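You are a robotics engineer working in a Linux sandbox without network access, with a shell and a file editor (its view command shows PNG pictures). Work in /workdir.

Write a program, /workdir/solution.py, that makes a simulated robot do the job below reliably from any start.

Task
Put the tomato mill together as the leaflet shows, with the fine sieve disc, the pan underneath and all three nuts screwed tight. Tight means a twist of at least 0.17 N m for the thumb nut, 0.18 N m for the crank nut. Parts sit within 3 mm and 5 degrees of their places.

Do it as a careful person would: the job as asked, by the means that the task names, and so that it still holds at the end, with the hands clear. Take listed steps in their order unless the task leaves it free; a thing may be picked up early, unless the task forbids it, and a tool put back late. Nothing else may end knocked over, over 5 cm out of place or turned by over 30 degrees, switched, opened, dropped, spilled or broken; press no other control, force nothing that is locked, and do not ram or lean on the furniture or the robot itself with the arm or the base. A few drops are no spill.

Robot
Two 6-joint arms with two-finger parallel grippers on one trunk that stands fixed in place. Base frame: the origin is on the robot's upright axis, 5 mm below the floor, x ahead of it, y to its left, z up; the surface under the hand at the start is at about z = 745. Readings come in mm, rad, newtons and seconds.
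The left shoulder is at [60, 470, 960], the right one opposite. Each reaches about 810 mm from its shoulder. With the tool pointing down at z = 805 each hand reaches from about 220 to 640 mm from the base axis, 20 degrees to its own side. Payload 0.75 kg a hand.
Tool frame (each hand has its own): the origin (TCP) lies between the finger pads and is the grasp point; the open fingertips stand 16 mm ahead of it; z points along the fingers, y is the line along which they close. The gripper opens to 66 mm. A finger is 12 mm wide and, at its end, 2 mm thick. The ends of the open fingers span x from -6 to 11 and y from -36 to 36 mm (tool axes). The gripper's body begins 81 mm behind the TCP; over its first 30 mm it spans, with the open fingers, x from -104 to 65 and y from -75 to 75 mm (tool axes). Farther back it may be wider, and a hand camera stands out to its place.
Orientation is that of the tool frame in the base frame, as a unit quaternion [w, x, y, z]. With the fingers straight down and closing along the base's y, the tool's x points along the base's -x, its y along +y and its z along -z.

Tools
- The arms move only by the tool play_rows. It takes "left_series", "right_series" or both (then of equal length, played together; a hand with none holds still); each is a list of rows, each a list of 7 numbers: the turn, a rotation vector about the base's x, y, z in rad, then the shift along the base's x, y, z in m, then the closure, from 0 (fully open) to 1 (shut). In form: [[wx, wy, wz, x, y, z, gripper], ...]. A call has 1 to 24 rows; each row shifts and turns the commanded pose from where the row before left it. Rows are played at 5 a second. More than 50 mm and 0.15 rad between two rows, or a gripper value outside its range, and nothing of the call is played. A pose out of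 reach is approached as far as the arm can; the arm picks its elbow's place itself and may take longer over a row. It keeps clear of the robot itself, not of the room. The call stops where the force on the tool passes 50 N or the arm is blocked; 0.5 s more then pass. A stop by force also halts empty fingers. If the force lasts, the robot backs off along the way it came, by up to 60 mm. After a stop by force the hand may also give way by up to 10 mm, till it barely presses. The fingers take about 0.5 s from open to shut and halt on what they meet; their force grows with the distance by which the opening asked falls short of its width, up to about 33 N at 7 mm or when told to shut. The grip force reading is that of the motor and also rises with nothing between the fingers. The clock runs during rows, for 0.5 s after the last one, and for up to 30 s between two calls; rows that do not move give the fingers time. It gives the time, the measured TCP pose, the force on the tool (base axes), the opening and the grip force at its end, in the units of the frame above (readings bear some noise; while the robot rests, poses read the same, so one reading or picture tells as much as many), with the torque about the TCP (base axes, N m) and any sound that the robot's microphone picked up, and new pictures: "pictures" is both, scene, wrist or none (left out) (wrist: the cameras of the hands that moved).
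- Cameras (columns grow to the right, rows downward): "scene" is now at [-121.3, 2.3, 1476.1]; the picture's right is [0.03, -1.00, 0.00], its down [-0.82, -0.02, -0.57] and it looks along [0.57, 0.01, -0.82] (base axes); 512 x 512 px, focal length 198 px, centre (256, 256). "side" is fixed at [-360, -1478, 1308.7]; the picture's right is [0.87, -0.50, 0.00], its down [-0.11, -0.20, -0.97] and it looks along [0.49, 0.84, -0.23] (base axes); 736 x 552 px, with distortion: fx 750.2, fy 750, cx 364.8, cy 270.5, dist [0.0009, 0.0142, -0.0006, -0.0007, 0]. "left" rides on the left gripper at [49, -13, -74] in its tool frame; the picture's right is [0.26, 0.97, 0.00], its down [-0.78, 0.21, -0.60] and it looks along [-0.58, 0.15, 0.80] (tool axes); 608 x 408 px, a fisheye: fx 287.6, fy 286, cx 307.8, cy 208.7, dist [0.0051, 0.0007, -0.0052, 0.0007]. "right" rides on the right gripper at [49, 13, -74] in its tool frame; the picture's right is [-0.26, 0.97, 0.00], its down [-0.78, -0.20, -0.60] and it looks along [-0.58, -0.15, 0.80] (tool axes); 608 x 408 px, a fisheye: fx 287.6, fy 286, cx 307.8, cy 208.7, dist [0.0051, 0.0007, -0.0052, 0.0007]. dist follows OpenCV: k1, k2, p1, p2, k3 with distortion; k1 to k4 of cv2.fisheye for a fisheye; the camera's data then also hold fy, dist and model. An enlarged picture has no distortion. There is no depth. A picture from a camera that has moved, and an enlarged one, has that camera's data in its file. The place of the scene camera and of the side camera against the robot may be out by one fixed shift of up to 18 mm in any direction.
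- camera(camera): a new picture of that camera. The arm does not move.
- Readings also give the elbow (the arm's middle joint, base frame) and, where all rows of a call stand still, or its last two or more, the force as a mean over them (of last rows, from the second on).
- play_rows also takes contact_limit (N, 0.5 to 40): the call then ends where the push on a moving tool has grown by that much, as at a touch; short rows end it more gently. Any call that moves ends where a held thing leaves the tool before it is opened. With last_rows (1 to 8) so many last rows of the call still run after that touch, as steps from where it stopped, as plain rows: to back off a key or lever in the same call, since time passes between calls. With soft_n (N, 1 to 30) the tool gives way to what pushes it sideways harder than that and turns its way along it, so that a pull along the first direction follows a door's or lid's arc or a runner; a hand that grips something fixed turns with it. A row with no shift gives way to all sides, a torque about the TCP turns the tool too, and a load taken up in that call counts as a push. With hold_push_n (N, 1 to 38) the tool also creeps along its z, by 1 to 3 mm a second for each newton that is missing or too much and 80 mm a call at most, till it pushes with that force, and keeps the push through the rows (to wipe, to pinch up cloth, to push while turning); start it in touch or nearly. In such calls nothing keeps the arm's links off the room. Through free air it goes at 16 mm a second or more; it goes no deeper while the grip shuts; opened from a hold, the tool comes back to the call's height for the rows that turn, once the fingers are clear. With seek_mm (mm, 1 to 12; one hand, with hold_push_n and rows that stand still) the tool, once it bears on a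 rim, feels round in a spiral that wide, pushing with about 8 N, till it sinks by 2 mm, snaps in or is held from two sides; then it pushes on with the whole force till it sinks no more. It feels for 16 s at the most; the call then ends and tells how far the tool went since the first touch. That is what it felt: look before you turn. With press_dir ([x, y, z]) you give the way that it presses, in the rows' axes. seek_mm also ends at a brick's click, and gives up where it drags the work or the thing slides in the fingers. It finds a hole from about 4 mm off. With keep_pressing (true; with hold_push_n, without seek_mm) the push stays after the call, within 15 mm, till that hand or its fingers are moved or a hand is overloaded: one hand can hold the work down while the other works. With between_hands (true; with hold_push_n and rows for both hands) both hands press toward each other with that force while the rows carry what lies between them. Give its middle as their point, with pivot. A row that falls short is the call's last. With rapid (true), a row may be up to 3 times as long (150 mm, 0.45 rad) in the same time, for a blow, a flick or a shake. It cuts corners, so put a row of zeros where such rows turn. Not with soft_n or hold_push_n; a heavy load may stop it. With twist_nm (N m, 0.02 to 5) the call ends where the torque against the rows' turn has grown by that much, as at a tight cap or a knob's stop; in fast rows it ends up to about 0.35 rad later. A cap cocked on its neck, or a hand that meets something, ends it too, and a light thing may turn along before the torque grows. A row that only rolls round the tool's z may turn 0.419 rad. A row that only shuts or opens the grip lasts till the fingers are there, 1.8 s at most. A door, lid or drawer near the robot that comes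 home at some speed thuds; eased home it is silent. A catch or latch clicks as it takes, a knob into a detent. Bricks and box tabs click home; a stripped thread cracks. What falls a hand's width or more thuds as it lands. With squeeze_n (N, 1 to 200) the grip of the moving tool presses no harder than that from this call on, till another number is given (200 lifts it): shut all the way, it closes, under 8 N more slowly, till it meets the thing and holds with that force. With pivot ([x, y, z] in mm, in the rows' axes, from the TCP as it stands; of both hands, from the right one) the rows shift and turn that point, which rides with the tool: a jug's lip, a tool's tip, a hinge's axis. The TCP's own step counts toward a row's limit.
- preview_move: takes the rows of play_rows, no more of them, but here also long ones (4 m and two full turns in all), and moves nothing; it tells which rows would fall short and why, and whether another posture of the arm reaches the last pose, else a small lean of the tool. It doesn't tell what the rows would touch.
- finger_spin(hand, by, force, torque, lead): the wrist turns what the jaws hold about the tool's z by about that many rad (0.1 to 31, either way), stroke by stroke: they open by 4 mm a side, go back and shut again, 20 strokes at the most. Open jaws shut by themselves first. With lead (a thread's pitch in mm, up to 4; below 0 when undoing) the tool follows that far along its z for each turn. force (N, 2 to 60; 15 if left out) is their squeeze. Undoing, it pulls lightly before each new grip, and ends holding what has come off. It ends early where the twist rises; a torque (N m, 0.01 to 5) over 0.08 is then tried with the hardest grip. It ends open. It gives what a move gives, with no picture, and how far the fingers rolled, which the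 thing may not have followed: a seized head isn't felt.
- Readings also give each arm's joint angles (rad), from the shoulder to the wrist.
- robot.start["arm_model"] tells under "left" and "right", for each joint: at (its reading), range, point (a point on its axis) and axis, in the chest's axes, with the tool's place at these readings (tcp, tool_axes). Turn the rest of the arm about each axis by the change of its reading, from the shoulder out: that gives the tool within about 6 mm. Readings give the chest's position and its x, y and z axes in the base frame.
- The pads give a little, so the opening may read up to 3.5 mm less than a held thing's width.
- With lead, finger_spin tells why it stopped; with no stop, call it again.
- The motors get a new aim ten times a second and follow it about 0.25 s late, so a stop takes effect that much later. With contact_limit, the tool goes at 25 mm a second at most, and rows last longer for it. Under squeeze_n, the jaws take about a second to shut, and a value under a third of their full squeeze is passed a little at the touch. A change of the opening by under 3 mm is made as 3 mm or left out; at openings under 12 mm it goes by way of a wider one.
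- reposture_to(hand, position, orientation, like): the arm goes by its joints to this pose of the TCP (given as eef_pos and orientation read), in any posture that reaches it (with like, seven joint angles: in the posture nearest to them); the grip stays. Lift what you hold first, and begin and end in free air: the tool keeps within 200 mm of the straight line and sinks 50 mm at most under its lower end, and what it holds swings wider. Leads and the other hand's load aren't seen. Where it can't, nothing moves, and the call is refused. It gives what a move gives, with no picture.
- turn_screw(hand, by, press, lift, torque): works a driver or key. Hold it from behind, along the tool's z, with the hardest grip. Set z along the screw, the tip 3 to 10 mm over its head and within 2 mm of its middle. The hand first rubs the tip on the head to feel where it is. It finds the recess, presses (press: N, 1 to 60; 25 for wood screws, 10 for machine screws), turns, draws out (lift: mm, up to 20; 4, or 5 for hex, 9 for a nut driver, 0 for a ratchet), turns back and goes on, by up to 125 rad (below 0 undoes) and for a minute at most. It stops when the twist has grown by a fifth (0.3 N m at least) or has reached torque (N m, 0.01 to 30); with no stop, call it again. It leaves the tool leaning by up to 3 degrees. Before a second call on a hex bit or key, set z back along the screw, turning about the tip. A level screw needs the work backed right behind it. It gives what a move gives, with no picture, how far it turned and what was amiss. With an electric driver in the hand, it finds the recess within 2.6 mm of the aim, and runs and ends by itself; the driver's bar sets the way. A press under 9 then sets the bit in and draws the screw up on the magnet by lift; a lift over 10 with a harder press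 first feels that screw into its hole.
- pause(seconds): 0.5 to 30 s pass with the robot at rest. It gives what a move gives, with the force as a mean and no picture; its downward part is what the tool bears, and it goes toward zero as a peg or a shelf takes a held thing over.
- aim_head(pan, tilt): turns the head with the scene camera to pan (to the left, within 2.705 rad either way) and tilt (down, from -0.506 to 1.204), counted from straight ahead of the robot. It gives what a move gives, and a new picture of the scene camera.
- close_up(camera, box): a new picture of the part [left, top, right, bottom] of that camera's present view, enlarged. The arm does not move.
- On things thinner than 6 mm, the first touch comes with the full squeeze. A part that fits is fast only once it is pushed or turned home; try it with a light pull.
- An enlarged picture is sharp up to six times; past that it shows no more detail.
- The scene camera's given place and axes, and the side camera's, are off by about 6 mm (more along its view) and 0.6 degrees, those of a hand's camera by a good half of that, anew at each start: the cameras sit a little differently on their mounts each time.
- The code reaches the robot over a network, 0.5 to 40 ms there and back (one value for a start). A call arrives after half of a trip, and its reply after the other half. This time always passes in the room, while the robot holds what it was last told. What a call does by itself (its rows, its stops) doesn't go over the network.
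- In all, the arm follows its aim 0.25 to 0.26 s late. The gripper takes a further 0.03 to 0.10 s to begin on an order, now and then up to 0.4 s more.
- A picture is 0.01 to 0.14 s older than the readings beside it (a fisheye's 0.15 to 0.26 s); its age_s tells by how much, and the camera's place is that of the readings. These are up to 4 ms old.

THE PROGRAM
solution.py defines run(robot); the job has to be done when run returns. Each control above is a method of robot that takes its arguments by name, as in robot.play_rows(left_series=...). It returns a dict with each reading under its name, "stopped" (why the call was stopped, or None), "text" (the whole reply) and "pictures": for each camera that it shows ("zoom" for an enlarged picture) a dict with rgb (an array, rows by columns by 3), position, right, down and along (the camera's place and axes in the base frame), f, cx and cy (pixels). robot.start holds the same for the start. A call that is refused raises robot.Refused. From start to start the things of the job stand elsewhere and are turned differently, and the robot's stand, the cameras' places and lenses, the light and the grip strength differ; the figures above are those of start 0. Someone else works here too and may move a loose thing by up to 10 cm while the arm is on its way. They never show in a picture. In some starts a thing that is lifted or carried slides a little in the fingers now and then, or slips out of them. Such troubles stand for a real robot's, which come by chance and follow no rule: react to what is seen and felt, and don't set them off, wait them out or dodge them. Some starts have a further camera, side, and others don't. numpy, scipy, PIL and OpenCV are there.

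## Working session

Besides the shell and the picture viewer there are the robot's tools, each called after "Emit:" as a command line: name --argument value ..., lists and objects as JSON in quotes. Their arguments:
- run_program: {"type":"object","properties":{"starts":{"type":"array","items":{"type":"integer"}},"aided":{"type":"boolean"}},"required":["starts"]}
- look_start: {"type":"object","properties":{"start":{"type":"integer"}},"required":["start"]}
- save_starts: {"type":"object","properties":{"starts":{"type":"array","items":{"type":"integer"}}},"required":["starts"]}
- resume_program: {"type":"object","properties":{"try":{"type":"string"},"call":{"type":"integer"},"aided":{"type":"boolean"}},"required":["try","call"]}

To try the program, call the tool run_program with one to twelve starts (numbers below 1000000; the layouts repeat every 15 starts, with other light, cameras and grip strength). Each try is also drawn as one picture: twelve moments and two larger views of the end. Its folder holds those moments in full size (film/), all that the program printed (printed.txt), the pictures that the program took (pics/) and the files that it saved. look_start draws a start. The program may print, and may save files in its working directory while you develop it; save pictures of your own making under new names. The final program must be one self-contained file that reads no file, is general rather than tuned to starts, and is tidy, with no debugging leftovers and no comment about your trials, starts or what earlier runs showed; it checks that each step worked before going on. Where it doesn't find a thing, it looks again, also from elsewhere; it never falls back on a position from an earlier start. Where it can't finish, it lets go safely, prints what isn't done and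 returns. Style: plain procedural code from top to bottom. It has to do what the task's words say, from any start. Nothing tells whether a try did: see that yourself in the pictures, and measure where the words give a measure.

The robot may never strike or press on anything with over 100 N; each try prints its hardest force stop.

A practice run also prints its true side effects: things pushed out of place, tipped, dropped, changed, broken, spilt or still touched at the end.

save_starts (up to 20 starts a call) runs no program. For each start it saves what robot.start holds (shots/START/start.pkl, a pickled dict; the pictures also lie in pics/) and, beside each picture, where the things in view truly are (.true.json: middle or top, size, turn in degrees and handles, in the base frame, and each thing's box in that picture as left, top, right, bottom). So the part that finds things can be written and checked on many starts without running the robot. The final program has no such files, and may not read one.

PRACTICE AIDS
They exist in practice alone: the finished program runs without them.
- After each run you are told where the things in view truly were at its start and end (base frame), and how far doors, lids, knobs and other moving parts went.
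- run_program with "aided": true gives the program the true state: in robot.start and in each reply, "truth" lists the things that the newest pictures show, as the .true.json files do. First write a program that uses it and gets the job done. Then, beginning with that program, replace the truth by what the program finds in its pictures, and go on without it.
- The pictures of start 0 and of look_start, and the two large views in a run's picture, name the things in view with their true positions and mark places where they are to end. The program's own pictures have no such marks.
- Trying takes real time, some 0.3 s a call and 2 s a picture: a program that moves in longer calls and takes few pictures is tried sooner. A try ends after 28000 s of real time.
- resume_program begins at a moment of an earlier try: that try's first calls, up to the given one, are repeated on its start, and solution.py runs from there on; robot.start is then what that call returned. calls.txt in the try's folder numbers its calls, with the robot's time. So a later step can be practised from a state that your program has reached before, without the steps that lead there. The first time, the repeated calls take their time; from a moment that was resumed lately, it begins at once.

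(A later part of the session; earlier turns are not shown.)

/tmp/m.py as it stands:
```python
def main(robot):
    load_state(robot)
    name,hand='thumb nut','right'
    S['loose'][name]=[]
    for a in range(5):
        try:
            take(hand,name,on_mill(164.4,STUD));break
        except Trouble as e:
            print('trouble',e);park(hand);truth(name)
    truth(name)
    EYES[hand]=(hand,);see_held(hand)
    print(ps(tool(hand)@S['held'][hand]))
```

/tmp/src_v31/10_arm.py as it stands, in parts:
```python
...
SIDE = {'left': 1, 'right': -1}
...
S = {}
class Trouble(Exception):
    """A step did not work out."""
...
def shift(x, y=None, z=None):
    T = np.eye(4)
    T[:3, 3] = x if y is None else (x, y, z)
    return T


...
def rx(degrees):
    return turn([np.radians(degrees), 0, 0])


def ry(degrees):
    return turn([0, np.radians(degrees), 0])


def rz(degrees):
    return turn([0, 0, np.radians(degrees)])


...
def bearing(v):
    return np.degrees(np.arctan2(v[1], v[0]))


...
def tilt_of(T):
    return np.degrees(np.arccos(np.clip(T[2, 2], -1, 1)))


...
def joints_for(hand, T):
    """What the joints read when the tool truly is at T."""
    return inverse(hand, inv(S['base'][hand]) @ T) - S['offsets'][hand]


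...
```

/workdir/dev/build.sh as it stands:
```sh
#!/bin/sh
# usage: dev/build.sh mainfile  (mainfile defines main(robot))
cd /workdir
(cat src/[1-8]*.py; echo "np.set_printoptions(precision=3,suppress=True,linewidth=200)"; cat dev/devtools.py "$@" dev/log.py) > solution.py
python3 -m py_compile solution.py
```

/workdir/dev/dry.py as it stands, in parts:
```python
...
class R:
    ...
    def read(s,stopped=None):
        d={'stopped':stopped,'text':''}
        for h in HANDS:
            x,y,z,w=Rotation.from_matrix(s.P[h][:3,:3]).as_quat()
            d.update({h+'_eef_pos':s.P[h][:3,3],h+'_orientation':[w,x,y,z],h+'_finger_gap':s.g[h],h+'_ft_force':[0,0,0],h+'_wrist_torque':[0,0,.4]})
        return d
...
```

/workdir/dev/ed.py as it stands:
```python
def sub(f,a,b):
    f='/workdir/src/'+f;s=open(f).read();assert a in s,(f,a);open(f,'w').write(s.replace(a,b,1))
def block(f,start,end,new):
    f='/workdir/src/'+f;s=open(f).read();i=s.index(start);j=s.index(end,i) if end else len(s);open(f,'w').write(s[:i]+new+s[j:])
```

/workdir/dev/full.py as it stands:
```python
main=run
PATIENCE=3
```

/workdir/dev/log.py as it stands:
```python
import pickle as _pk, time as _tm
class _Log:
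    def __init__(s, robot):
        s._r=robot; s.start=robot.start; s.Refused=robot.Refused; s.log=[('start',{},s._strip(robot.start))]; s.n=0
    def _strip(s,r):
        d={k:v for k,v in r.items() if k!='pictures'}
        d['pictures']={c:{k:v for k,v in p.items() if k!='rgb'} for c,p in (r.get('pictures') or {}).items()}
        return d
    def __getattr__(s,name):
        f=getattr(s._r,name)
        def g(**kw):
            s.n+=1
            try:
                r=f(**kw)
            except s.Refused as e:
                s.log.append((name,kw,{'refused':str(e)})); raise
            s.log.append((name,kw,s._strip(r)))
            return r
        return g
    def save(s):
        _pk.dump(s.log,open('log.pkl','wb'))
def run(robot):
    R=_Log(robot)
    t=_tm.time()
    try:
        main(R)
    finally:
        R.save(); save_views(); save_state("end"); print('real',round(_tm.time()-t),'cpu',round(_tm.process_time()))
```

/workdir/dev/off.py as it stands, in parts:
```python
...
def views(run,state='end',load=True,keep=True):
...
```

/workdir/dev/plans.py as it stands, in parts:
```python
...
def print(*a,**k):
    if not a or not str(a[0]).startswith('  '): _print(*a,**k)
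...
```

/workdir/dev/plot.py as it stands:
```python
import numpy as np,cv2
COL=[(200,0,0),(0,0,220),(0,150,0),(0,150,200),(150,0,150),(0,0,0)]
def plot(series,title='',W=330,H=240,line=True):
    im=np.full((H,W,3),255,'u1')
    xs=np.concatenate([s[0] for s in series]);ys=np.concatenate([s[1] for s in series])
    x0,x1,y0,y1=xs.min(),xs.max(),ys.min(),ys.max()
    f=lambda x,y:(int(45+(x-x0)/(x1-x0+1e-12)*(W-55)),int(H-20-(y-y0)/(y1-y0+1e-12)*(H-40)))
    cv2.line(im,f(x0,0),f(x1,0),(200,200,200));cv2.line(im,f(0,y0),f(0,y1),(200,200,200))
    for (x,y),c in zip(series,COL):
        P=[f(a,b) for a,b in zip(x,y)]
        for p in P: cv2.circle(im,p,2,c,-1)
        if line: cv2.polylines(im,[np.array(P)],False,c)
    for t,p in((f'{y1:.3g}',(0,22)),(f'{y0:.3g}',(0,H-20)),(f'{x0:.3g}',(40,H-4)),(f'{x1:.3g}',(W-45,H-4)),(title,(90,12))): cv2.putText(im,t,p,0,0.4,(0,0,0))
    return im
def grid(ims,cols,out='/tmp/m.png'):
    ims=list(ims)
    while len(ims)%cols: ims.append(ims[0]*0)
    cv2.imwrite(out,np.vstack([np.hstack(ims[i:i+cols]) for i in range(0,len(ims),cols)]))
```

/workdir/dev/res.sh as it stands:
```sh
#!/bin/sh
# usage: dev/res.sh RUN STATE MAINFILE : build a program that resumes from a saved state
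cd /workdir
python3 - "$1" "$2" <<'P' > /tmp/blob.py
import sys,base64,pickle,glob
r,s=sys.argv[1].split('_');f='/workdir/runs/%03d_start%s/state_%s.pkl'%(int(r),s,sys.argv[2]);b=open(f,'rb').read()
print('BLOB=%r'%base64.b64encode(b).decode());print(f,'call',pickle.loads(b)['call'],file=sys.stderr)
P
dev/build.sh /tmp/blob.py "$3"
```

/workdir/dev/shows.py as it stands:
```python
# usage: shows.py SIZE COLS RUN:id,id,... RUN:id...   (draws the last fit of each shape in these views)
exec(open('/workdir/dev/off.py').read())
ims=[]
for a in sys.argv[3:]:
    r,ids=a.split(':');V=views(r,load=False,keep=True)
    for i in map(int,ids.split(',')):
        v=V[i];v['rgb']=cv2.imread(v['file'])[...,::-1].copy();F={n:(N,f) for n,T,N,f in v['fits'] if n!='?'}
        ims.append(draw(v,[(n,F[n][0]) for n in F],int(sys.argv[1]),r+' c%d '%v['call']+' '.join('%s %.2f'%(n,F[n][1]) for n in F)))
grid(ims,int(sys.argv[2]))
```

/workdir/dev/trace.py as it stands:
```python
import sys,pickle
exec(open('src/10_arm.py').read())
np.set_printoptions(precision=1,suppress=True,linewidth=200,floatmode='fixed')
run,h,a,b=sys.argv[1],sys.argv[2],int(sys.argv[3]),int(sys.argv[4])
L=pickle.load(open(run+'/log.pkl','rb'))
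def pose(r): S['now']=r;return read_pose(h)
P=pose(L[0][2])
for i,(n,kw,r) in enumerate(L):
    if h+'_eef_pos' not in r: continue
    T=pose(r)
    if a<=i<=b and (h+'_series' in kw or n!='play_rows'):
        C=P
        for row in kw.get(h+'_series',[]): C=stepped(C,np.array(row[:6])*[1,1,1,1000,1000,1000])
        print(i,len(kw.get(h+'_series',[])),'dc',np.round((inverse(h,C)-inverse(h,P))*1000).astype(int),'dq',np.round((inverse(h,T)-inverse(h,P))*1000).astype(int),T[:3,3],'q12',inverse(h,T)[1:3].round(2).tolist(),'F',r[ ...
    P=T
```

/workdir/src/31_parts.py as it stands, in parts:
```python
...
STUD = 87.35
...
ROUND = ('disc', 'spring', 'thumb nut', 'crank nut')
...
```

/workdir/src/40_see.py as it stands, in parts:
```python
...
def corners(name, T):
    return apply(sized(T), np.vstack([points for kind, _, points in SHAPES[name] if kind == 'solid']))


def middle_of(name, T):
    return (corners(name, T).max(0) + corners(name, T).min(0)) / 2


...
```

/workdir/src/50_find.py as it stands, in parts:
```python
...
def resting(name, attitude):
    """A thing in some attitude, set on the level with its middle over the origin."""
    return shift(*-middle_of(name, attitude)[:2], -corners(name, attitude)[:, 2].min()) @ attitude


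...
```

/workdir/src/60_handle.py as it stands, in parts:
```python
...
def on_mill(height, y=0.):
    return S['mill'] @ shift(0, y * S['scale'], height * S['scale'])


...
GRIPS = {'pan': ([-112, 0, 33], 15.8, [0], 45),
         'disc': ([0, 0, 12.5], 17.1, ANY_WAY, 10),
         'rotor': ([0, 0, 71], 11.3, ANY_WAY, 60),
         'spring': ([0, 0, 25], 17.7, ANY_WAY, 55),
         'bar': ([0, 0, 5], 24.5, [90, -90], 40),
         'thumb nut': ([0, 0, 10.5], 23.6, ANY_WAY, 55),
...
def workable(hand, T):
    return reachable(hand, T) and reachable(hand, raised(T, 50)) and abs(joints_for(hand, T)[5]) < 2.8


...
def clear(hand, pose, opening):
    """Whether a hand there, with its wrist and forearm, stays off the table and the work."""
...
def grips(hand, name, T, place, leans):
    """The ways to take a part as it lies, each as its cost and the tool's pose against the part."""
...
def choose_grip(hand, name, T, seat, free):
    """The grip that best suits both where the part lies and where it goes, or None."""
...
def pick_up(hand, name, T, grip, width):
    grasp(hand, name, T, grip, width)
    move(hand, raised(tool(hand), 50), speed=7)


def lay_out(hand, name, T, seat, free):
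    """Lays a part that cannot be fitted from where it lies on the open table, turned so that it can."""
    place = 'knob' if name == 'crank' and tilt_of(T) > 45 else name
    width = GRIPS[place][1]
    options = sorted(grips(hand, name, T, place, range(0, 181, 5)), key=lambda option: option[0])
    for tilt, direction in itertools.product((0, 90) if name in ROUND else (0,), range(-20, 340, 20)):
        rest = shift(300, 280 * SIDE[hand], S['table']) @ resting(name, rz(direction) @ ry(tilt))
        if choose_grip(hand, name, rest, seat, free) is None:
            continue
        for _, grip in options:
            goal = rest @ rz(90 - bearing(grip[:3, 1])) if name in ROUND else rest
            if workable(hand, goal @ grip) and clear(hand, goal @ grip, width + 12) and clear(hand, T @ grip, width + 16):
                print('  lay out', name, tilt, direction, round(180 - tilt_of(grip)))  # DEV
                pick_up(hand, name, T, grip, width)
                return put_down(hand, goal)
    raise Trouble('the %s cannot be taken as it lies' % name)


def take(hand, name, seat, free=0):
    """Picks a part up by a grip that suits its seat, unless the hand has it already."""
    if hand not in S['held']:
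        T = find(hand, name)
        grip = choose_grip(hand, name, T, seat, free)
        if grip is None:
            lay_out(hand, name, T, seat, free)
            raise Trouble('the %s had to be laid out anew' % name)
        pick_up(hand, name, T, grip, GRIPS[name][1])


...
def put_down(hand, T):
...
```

```bash
cd /workdir && cat > /tmp/a.py <<'E'
exec(open('/workdir/dev/off.py').read())
V=views('32_12','drop6',load=False)
hand,name='right','thumb nut';seat=on_mill(164.4,STUD);free=0
T=shift(488.4,-102.8,768.5)@rx(180)
options = sorted(grips(hand, name, T, name, range(0, 181, 5)), key=lambda option: option[0])
O={round(180-tilt_of(g)):g for c,g in options};print(sorted(O))
for x,y in ((300,-240),(300,-280),(300,-330),(310,-400)):
  print(x,y)
  for d in range(-20,340,20):
    rest = shift(x,y, S['table']) @ resting(name, rz(d) @ ry(90))
    g=choose_grip(hand, name, rest, seat, free)
    P={l:rest @ rz(90 - bearing(grip[:3, 1]))@grip for l,grip in O.items() if l<=135}
    print('  ',d,g is not None and round(180-tilt_of(g)),[(l,int(workable(hand,p)),int(clear(hand,p,36)),joints_for(hand,p)[3:].round(1).tolist()) for l,p in P.items()])
E
python3 /tmp/a.py
```

```text
[135, 140, 145, 150, 155, 160, 165, 170, 175, 180]
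300 -240
   -20 45 [(135, 1, 0, [-1.3, 0.9, 2.6])]
   0 45 [(135, 1, 0, [-1.8, 0.7, 2.8])]
   20 45 [(135, 0, 0, [-2.4, 0.7, 3.0])]
   40 45 [(135, 0, 0, [-3.1, 0.8, 3.1])]
   60 55 [(135, 0, 0, [2.5, 0.8, -3.2])]
   80 False [(135, 0, 1, [1.9, 0.7, -3.0])]
   100 False [(135, 1, 1, [1.3, 0.8, -2.8])]
   120 False [(135, 1, 1, [0.9, 0.9, -2.7])]
   140 False [(135, 1, 1, [0.6, 1.1, -2.7])]
   160 False [(135, 1, 1, [0.4, 1.3, -2.7])]
   180 False [(135, 0, 1, [0.3, 1.5, -2.8])]
   200 False [(135, 0, 1, [0.1, 1.6, -3.0])]
   220 False [(135, 0, 1, [-0.1, 1.6, -3.2])]
   240 False [(135, 0, 0, [-0.2, 1.6, 2.9])]
   260 45 [(135, 1, 0, [-0.4, 1.5, 2.8])]
   280 45 [(135, 1, 0, [-0.6, 1.4, 2.7])]
   300 45 [(135, 1, 0, [-0.8, 1.2, 2.6])]
   320 45 [(135, 1, 0, [-1.0, 1.0, 2.5])]
300 -280
   -20 45 [(135, 1, 0, [-1.5, 0.8, 2.7])]
   0 45 [(135, 0, 0, [-2.0, 0.8, 2.9])]
   20 45 [(135, 0, 0, [-2.6, 0.8, -3.2])]
   40 45 [(135, 0, 0, [3.0, 0.9, 3.1])]
   60 55 [(135, 0, 0, [2.4, 0.8, 3.1])]
   80 55 [(135, 0, 1, [1.7, 0.8, -3.0])]
   100 False [(135, 0, 1, [1.2, 0.8, -2.8])]
   120 False [(135, 1, 1, [0.8, 1.0, -2.7])]
   140 False [(135, 1, 1, [0.6, 1.1, -2.7])]
   160 False [(135, 0, 1, [0.4, 1.3, -2.8])]
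   180 False [(135, 0, 1, [0.2, 1.4, -2.9])]
   200 False [(135, 0, 1, [0.0, 1.5, -3.1])]
   220 False [(135, 0, 1, [-0.1, 1.6, 3.1])]
   240 False [(135, 0, 0, [-0.3, 1.5, 2.9])]
   260 45 [(135, 1, 0, [-0.4, 1.4, 2.8])]
   280 45 [(135, 1, 0, [-0.6, 1.3, 2.7])]
   300 45 [(135, 1, 0, [-0.8, 1.1, 2.6])]
   320 45 [(135, 1, 0, [-1.1, 1.0, 2.6])]
300 -330
   -20 45 [(135, 0, 0, [-1.6, 0.8, 2.9])]
   0 45 [(135, 0, 0, [-2.2, 0.8, -3.2])]
   20 45 [(135, 0, 0, [-2.9, 1.0, -3.1])]
   40 45 [(135, 0, 0, [2.8, 1.0, 3.0])]
   60 45 [(135, 0, 0, [2.1, 0.8, 3.0])]
   80 50 [(135, 0, 1, [1.5, 0.8, -3.1])]
   100 55 [(135, 0, 1, [1.0, 0.9, -2.9])]
   120 False [(135, 0, 1, [0.7, 1.0, -2.8])]
   140 False [(135, 0, 1, [0.5, 1.2, -2.8])]
   160 False [(135, 0, 1, [0.3, 1.3, -2.9])]
   180 False [(135, 0, 1, [0.1, 1.4, -3.0])]
   200 False [(135, 0, 1, [-0.0, 1.5, -3.1])]
   220 False [(135, 0, 1, [-0.2, 1.5, 3.0])]
   240 False [(135, 0, 1, [-0.3, 1.4, 2.9])]
   260 45 [(135, 1, 0, [-0.5, 1.3, 2.8])]
   280 45 [(135, 1, 0, [-0.7, 1.2, 2.7])]
   300 45 [(135, 1, 0, [-0.9, 1.0, 2.7])]
   320 45 [(135, 1, 0, [-1.2, 0.9, 2.7])]
310 -400
   -20 45 [(135, 0, 0, [-2.1, 0.8, -3.1])]
   0 45 [(135, 0, 0, [-2.7, 1.0, -3.0])]
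   20 45 [(135, 0, 0, [2.9, 1.1, 3.0])]
   40 45 [(135, 0, 0, [2.3, 0.9, 2.9])]
   60 45 [(135, 0, 0, [1.7, 0.8, -3.2])]
   80 45 [(135, 0, 1, [1.2, 0.8, -3.0])]
   100 45 [(135, 0, 1, [0.8, 0.9, -2.9])]
   120 False [(135, 0, 1, [0.5, 1.1, -2.8])]
   140 False [(135, 0, 1, [0.4, 1.2, -2.9])]
   160 False [(135, 0, 1, [0.2, 1.3, -3.0])]
   180 False [(135, 0, 1, [0.0, 1.4, -3.1])]
   200 False [(135, 0, 1, [-0.1, 1.4, 3.1])]
   220 False [(135, 0, 1, [-0.3, 1.4, 2.9])]
   240 False [(135, 0, 1, [-0.5, 1.3, 2.8])]
   260 45 [(135, 1, 1, [-0.6, 1.2, 2.7])]
   280 45 [(135, 1, 1, [-0.8, 1.1, 2.7])]
   300 45 [(135, 1, 0, [-1.1, 0.9, 2.8])]
   320 45 [(135, 0, 0, [-1.5, 0.8, 2.9])]
```

```bash
cd /workdir && cat > /tmp/e.py <<'E'
exec(open('/workdir/dev/ed.py').read())
block('60_handle.py','def lay_out','def take(','''def lay_out(hand, name, T, seat, free):
    """Lays a part that cannot be fitted as it lies on the open table, or in its place, turned so that it can."""
    place = 'knob' if name == 'crank' and tilt_of(T) > 45 else name
    width = GRIPS[place][1]
    options = sorted(grips(hand, name, T, place, range(0, 181, 5)), key=lambda option: option[0])
    options = [grip for _, grip in options if clear(hand, T @ grip, width + 16)]
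    spots = [(300, 240 * SIDE[hand], S['table']), (*middle_of(name, T)[:2], corners(name, T)[:, 2].min()),
             (305, 400 * SIDE[hand], S['table'])]
    for tilt, spot, direction in itertools.product((0, 90) if name in ROUND else (0,), spots, range(-20, 340, 20)):
        rest = shift(spot) @ resting(name, rz(direction) @ ry(tilt))
        goals = ((rest @ rz(90 - bearing(grip[:3, 1])) if name in ROUND else rest, grip) for grip in options)
        plan = next(((goal, grip) for goal, grip in goals
                     if (goal @ grip)[2, 2] < 0 and workable(hand, goal @ grip) and clear(hand, goal @ grip, width + 12)), None)
        if plan and choose_grip(hand, name, rest, seat, free) is not None:
            print('  lay out', name, tilt, spot, direction, round(180 - tilt_of(plan[1])))  # DEV
            pick_up(hand, name, T, plan[1], width)
            return put_down(hand, plan[0])
    raise Trouble('the %s cannot be taken as it lies' % name)


''')
E
python3 /tmp/e.py; python3 dev/plans.py 2
```

```text
thumb nut 180 0 488 -103 293: [pick 39 q[0.9 0.6 1.3 1.2] put 50 q[ 2.  -0.6  1.3  2.8] tilt 90] OK lean 45 2s
thumb nut 180 0 425 -219 262: [pick 40 q[0.9 0.2 1.8 0.3] put 50 q[ 2.2 -2.   0.7  2.6] tilt 90] OK lean 50 2s
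thumb nut 180 0 452 -383 98: [pick 40 q[ 1.2 -0.1  1.7 -0. ] put 50 q[ 2.2  1.5  0.8 -2.7] tilt 90] OK lean 45 3s
crank nut 180 0 488 -103 54: [pick 40 q[0.9 0.6 1.3 1.2] put 50 q[ 2.  -0.6  1.3  2.8] tilt 90] OK lean 45 2s
crank nut 180 0 521 -199 152: [pick 40 q[1.  0.6 1.4 1. ] put 50 q[ 1.4  0.9  1.1 -2.2] tilt 90] OK lean 55 2s
crank nut 180 0 577 -109 245: [pick 39 q[1.  0.7 0.9 1.6] put 50 q[ 2.  -0.6  1.3  2.8] tilt 90] OK lean 45 1s
thumb nut 90 0 509 -343 124: OK lean 45 0s
thumb nut 90 0 543 -132 279: OK lean 45 0s
thumb nut 90 0 489 -122 169: [pick 5 q[ 1.1 -0.2  1.1 -2.3] put 5 q[2.1 0.  0.7 0.9] tilt 90] OK lean 45 0s
crank nut 90 0 594 -367 37: [pick 5 q[ 0.9 -0.1  1.3 -0.5] put 5 q[2.1 0.  0.7 0.9] tilt 90] OK lean 45 0s
crank nut 90 0 456 -134 244: OK lean 45 0s
crank nut 90 0 637 -206 146: OK lean 45 0s
spring 90 0 544 -221 310: OK lean 50 0s
spring 90 0 522 -132 220: [pick 31 q[1.6 0.5 0.4 2.5] put 59 q[ 1.9  0.7  1.4 -2.8] tilt 0] OK lean 0 1s
spring 90 0 632 -250 249: OK lean 50 0s
crank 90 90 494 -243 77: [pick 26 q[ 1.  -0.5  1.4 -0.6] put 65 q[ 1.7  0.8  1.5 -2.7] tilt 0] OK lean 0 0s
crank 90 90 428 -388 252: [pick 45 q[2.3 1.2 0.8 0.5] put 45 q[ 2.4  1.4  0.7 -2.7] tilt 0] OK lean 0 0s
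crank 90 90 527 -130 300: [pick 45 q[1.  0.7 1.4 1.1] put 45 q[ 2.4  1.4  0.7 -2.7] tilt 0] OK lean 0 0s
crank 90 -90 507 -107 213: [pick 31 q[ 1.6 -0.7  0.4 -2.6] put 60 q[ 1.7  1.6  0.8 -2.5] tilt 0] OK lean 10 0s
crank 90 -90 614 -277 70: FAIL
crank 90 -90 448 -345 217: [pick 41 q[2.3 1.7 0.5 0.8] put 50 q[ 2.   0.7  1.2 -2.8] tilt 0] OK lean 0 0s
crank 0 0 431 -394 299: OK lean 0 0s
crank 0 0 427 -264 175: OK lean 0 0s
crank 0 0 573 -248 337: OK lean 5 0s
bar 0 0 610 -227 222: OK lean 30 0s
bar 0 0 541 -110 81: OK lean 15 0s
bar 0 0 592 -233 15: OK lean 5 0s
rotor 25 0 482 -121 282: OK lean 0 0s
rotor 25 0 403 -311 3: OK lean 0 0s
rotor 25 0 631 -366 20: OK lean 40 0s
rotor 118 0 674 -266 114: [pick 38 q[ 0.9 -0.8  1.  -1.2] put 85 q[ 1.8  0.9  1.8 -2.8] tilt 0] OK lean 0 1s
rotor 118 0 413 -283 131: [pick 39 q[ 2.1 -1.1  0.8 -0.6] put 80 q[ 1.7  0.7  1.8 -2.8] tilt 0] OK lean 0 1s
rotor 118 0 546 -397 53: [pick 38 q[ 0.9 -0.7  1.6 -0.5] put 85 q[ 1.8  0.9  1.8 -2.8] tilt 0] OK lean 0 1s
```

```bash
cd /workdir && dev/res.sh 32_12 drop6 /tmp/m.py
```

```text
/workdir/runs/032_start12/state_drop6.pkl call 546
```

Emit:
resume_program --try "032_start12" --call 546 --aided true

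```text
start 12: the program ran to its end; ended at 1262 s after 142 calls; force stops 0; side effects: mill nut0 is still touched; picture: runs/036_start12/film.png
truly, at the start (base frame, mm): mill frame middle [637.0, 63.0, 833.0], turned -92.0 degrees; catch pan middle [625.0, 417.0, 780.0], turned -94.0 degrees; fine sieve disc middle [526.0, 277.0, 767.0], turned -94.0 degrees; paddle rotor middle [614.0, -142.0, 814.0], turned -92.0 degrees; coil spring middle [634.0, -280.0, 775.0], turned -92.0 degrees; cross bar middle [509.0, -192.0, 771.0], turned -92.0 degrees; crank middle [586.0, -239.0, 777.0], turned -92.0 degrees; thumb nut middle [448.0, -116.0, 764.0], turned -92.0 degrees; thumb nut middle [446.0, -185.0, 764.0], turned -92.0 degrees; crank nut middle [443.0, -258.0, 766.0], turned -92.0 degrees; crank board middle [544.0, -193.0, 762.0], turned -92.0 degrees
truly, at the end (base frame, mm): mill frame middle [290.0, -28.0, 833.0], turned -175.0 degrees; catch pan middle [625.0, 417.0, 780.0], turned -94.0 degrees; fine sieve disc middle [290.0, -28.0, 835.0], turned -145.0 degrees; paddle rotor middle [291.0, -28.0, 882.0], turned -85.0 degrees; coil spring middle [280.0, -49.0, 840.0], turned 76.0 degrees; cross bar middle [516.0, -173.0, 771.0], turned -80.0 degrees; crank middle [622.0, -244.0, 777.0], turned -85.0 degrees; thumb nut middle [304.0, -397.0, 809.0], turned -9.0 degrees; thumb nut middle [303.0, -66.0, 845.0], turned 139.0 degrees; crank nut middle [439.0, -250.0, 766.0], turned -93.0 degrees; checked towel middle [507.0, -529.0, 770.0], its own corners [[479.0, -520.0, 749.0], [605.0, -481.0, 749.0], [608.0, -571.0, 749.0], [357.0, -619.0, 749.0]], 23% lying open; crank board middle [541.0, -187.0, 762.0], turned -93.0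 degrees
trouble the thumb nut is not where it was expected
trouble the fingers did not get round the thumb nut
trouble the thumb nut had to be laid out anew
[308.4 -389.8 808.1 yaw -29.1 tilt -9.0 -56.6]
real 218 cpu 21
```

```bash
cd /workdir && cat runs/036_start12/out.txt | cut -c1-160; python3 dev/trace.py runs/036_start12 right 19 34 | cut -c1-200; python3 dev/shows.py 400 4 36_12:8,9,18,19
```

```text
552   search thumb nut [(0.76, [484, -101], 0), (0.54, [354, -75], 0), (0.24, [443, -256], 0)]
563   see thumb nut [6, 7] 0.80 0.75 [488.8 -102.8 750.5 yaw 25.3 tilt -0.8 0.4]
563   see thumb nut [6, 7] 0.79 0.77 [488.6 -102.7 767.6 yaw 82.6 tilt 0.7 -0.5]
563   inspect thumb nut [6, 7] 0.79 0.0 [488.6 -102.7 767.6 yaw 82.6 tilt 0.7 -0.5] 179
563   lay out thumb nut 90 (305, -400, np.float64(746.7642312622761)) 260 140
571   see thumb nut [8] 0.68 0.68 0.44 [487.4 -101.7 768.4 yaw -7.8 tilt 0.1 -0.4]
573   see thumb nut [8, 9] 0.48 0.48 0.47 0.36 [487.6 -101.9 768.8 yaw -8.8 tilt 0.1 -0.4]
573   see thumb nut [9] 0.29 [487.3 -102.2 768.8 yaw -73.9 tilt -0.4 -0.8]
573 trouble the thumb nut is not where it was expected
580    TRUE thumb nut [484.0, -104.0, 764.0] 38.0 180 [758.0, 771.0]
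580    TRUE thumb nut [303.0, -66.0, 845.0] 229.0 93 [827.0, 863.0]
586   search thumb nut [(0.7, [482, -101], 0), (0.54, [354, -75], 0), (0.42, [612, -135], 0)]
597   see thumb nut [16, 17] 0.75 0.79 [485.7 -102.8 750.5 yaw 23.3 tilt -0.4 0.4]
597   see thumb nut [16, 17] 0.81 0.79 [485.6 -102.7 767.8 yaw -2.0 tilt 0.0 -0.3]
597   inspect thumb nut [16, 17] 0.81 0.0 [485.6 -102.7 767.8 yaw -2.0 tilt 0.0 -0.3] 180
597   lay out thumb nut 90 (305, -400, np.float64(746.7642312622761)) 260 140
604   see thumb nut [18] 0.52 0.52 0.28 [483.9 -101.3 768.0 yaw -3.7 tilt 0.0 -0.3]
606   see thumb nut [18, 19] 0.51 0.51 0.53 0.35 [484.3 -102.0 768.9 yaw -124.8 tilt 1.1 0.8]
606   see thumb nut [19] 0.64 [484.2 -102.2 769.0 yaw -90.3 tilt 1.0 1.3]
615   at grip thumb nut 140 [0.51 0.96 1.14 0.69 1.12 1.15] [ 4.9 -0.1  9.5]
615 trouble the fingers did not get round the thumb nut
622    TRUE thumb nut [464.0, -106.0, 764.0] 54.0 180 [758.0, 771.0]
622    TRUE thumb nut [303.0, -66.0, 845.0] 229.0 93 [827.0, 863.0]
628   search thumb nut [(0.72, [462, -103], 0), (0.56, [354, -75], 0), (0.44, [612, -130], 0)]
638   see thumb nut [26, 27] 0.88 0.87 [466.4 -104.8 750.7 yaw -1.0 tilt -1.9 -0.4]
638   see thumb nut [26, 27] 0.84 0.84 [466.0 -104.9 767.9 yaw -163.6 tilt 1.3 0.2]
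638   inspect thumb nut [26, 27] 0.84 0.0 [466.0 -104.9 767.9 yaw -163.6 tilt 1.3 0.2] 179
638   lay out thumb nut 90 (305, -400, np.float64(746.7642312622761)) 260 140
645   see thumb nut [28] 0.88 0.88 0.88 [466.2 -104.0 768.8 yaw 156.3 tilt 0.6 -0.1]
647   see thumb nut [28, 29] 0.85 0.85 0.82 0.84 [466.1 -103.7 768.5 yaw -132.8 tilt 0.1 0.0]
647   see thumb nut [29] 0.89 [465.9 -103.9 768.9 yaw -113.4 tilt 0.2 0.1]
649   at grip thumb nut 140 [0.63 0.7  1.74 1.18 0.39 1.32] [-0.5 -0.1  0.1]
664   rub at 1.6
665   lowered 1.5 [ 0.1 -0.2] 4
667 trouble the thumb nut had to be laid out anew
673    TRUE thumb nut [304.0, -397.0, 760.0] 80.0 90 [745.0, 775.0]
673    TRUE thumb nut [303.0, -66.0, 845.0] 229.0 93 [827.0, 863.0]
678   see thumb nut [30] 0.95 0.95 0.89 [307.1 -390.2 759.5 yaw -29.3 tilt -9.3 -56.5]
680   see thumb nut [30, 31] 0.95 0.94 0.95 0.94 [307.5 -389.8 758.7 yaw -29.2 tilt -9.1 -56.6]
680   see thumb nut [31] 0.96 [307.7 -390.3 759.8 yaw -29.4 tilt -9.3 -56.5]
683   at grip thumb nut 45 [-0.28  0.46  2.53  1.16  0.83  0.15] [-0.6  0.2 -0.6]
687    TRUE thumb nut [305.0, -397.0, 809.0] 81.0 90 [794.0, 824.0]
687    TRUE thumb nut [303.0, -66.0, 845.0] 229.0 93 [827.0, 863.0]
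688   see thumb nut [32] 0.97 0.94 [308.4 -389.8 808.1 yaw -29.1 tilt -9.0 -56.6]
688   held thumb nut [0.4 0.3 0.1 yaw -0.0 tilt 0.3 -0.1] 23.0
688 [308.4 -389.8 808.1 yaw -29.1 tilt -9.0 -56.6]
688 real 218 cpu 21
19 24 dc [   2 -240   37   -2    9    4] dq [   1 -201   23   -3   15   -8] [488.0 -98.3 968.8] q12 [0.7, 0.83] F [10.9, 10.9, -1.0] -0.03 66.0 
20 5 dc [  0 -41 -11   0  11   1] dq [  1 -27 -30  -1  21   0] [488.3 -97.9 993.7] q12 [0.67, 0.8] F [0.8, 1.2, -5.5] 0.01 66.0 
21 24 dc [-241   -4  185  531  -76 2391] dq [-227   49   15  479   81 2460] [ 497.9 -131.9  972.1] q12 [0.72, 0.81] F [5.2, 2.7, 3.7] 0.09 66.0 
22 8 dc [-100   19   10  219   32  975] dq [-96  12  17 206  30 977] [ 504.9 -146.1  979.1] q12 [0.73, 0.83] F [6.8, 2.7, 3.8] 0.18 66.0 
23 14 dc [   1  193  236   28 -314 -250] dq [  -2  182  248   28 -318 -245] [ 501.2 -148.9  807.0] q12 [0.91, 1.08] F [3.3, 1.2, 3.7] 0.2 66.0 
24 1 dc [0 0 0 0 0 0] dq [0 0 1 0 0 0] [ 501.1 -148.9  806.9] q12 [0.91, 1.08] F [3.6, 0.9, 3.5] 0.19 66.0 
26 10 dc [   54    48    22    20   -88 -1049] dq [   51    57     8    23   -69 -1049] [ 485.7 -124.5  774.2] q12 [0.97, 1.08] F [2.2, 0.2, 3.3] 0.19 66.0 
28 1 dc [ 1 -5 -8 -7  4  7] dq [0 0 0 0 0 0] [ 485.6 -124.3  774.1] q12 [0.97, 1.08] F [-0.9, -1.4, 1.8] 0.12 66.0 
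29 2 dc [0 0 0 0 0 0] dq [0 0 0 0 0 0] [ 485.6 -124.3  774.1] q12 [0.97, 1.08] F [-0.4, -0.7, 2.4] 0.13 66.0 
30 6 dc [-47 -76  -4 -26  73  11] dq [-39 -41 -14 -35  75  18] [ 495.7 -145.9  799.0] q12 [0.93, 1.07] F [1.7, 1.0, -6.3] -0.16 66.0 
31 16 dc [   1 -240 -178  -30  300  250] dq [   0 -204 -247  -29  323  267] [ 501.3 -144.0  982.5] q12 [0.73, 0.82] F [1.4, 1.5, -7.0] -0.15 66.0 
32 24 dc [-116 -334  367 -216  -39 -447] dq [-118 -323  326 -196  -13 -444] [ 482.3 -253.2 1031.8] q12 [0.4, 1.15] F [15.8, 4.9, 4.4] 0.09 66.0 
33 20 dc [ -272  -792   848  -509   -56 -1071] dq [ -305  -792   806  -477   -18 -1127] [ 299.6 -487.5 1062.9] q12 [-0.39, 1.95] F [6.8, 0.3, 4.6] 0.01 66.0 
```

View /tmp/m.png

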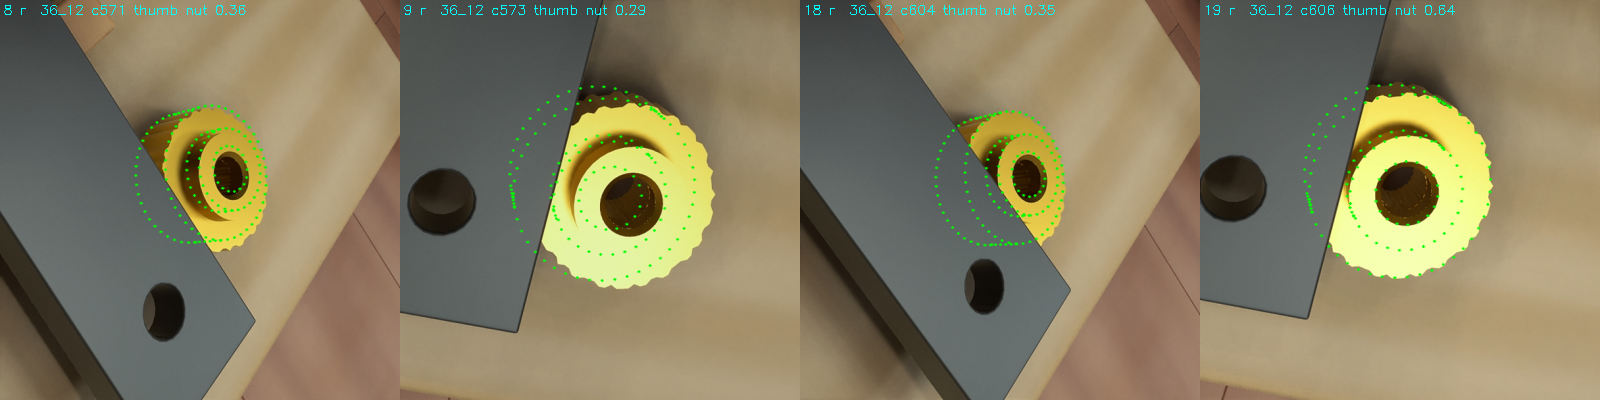

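```bash
cd /workdir && printf 'main=run\nPATIENCE=5\n' > dev/full.py && dev/build.sh dev/full.py && rm -rf /tmp/src_v37 && cp -r src /tmp/src_v37
```

```text
(no output)
```

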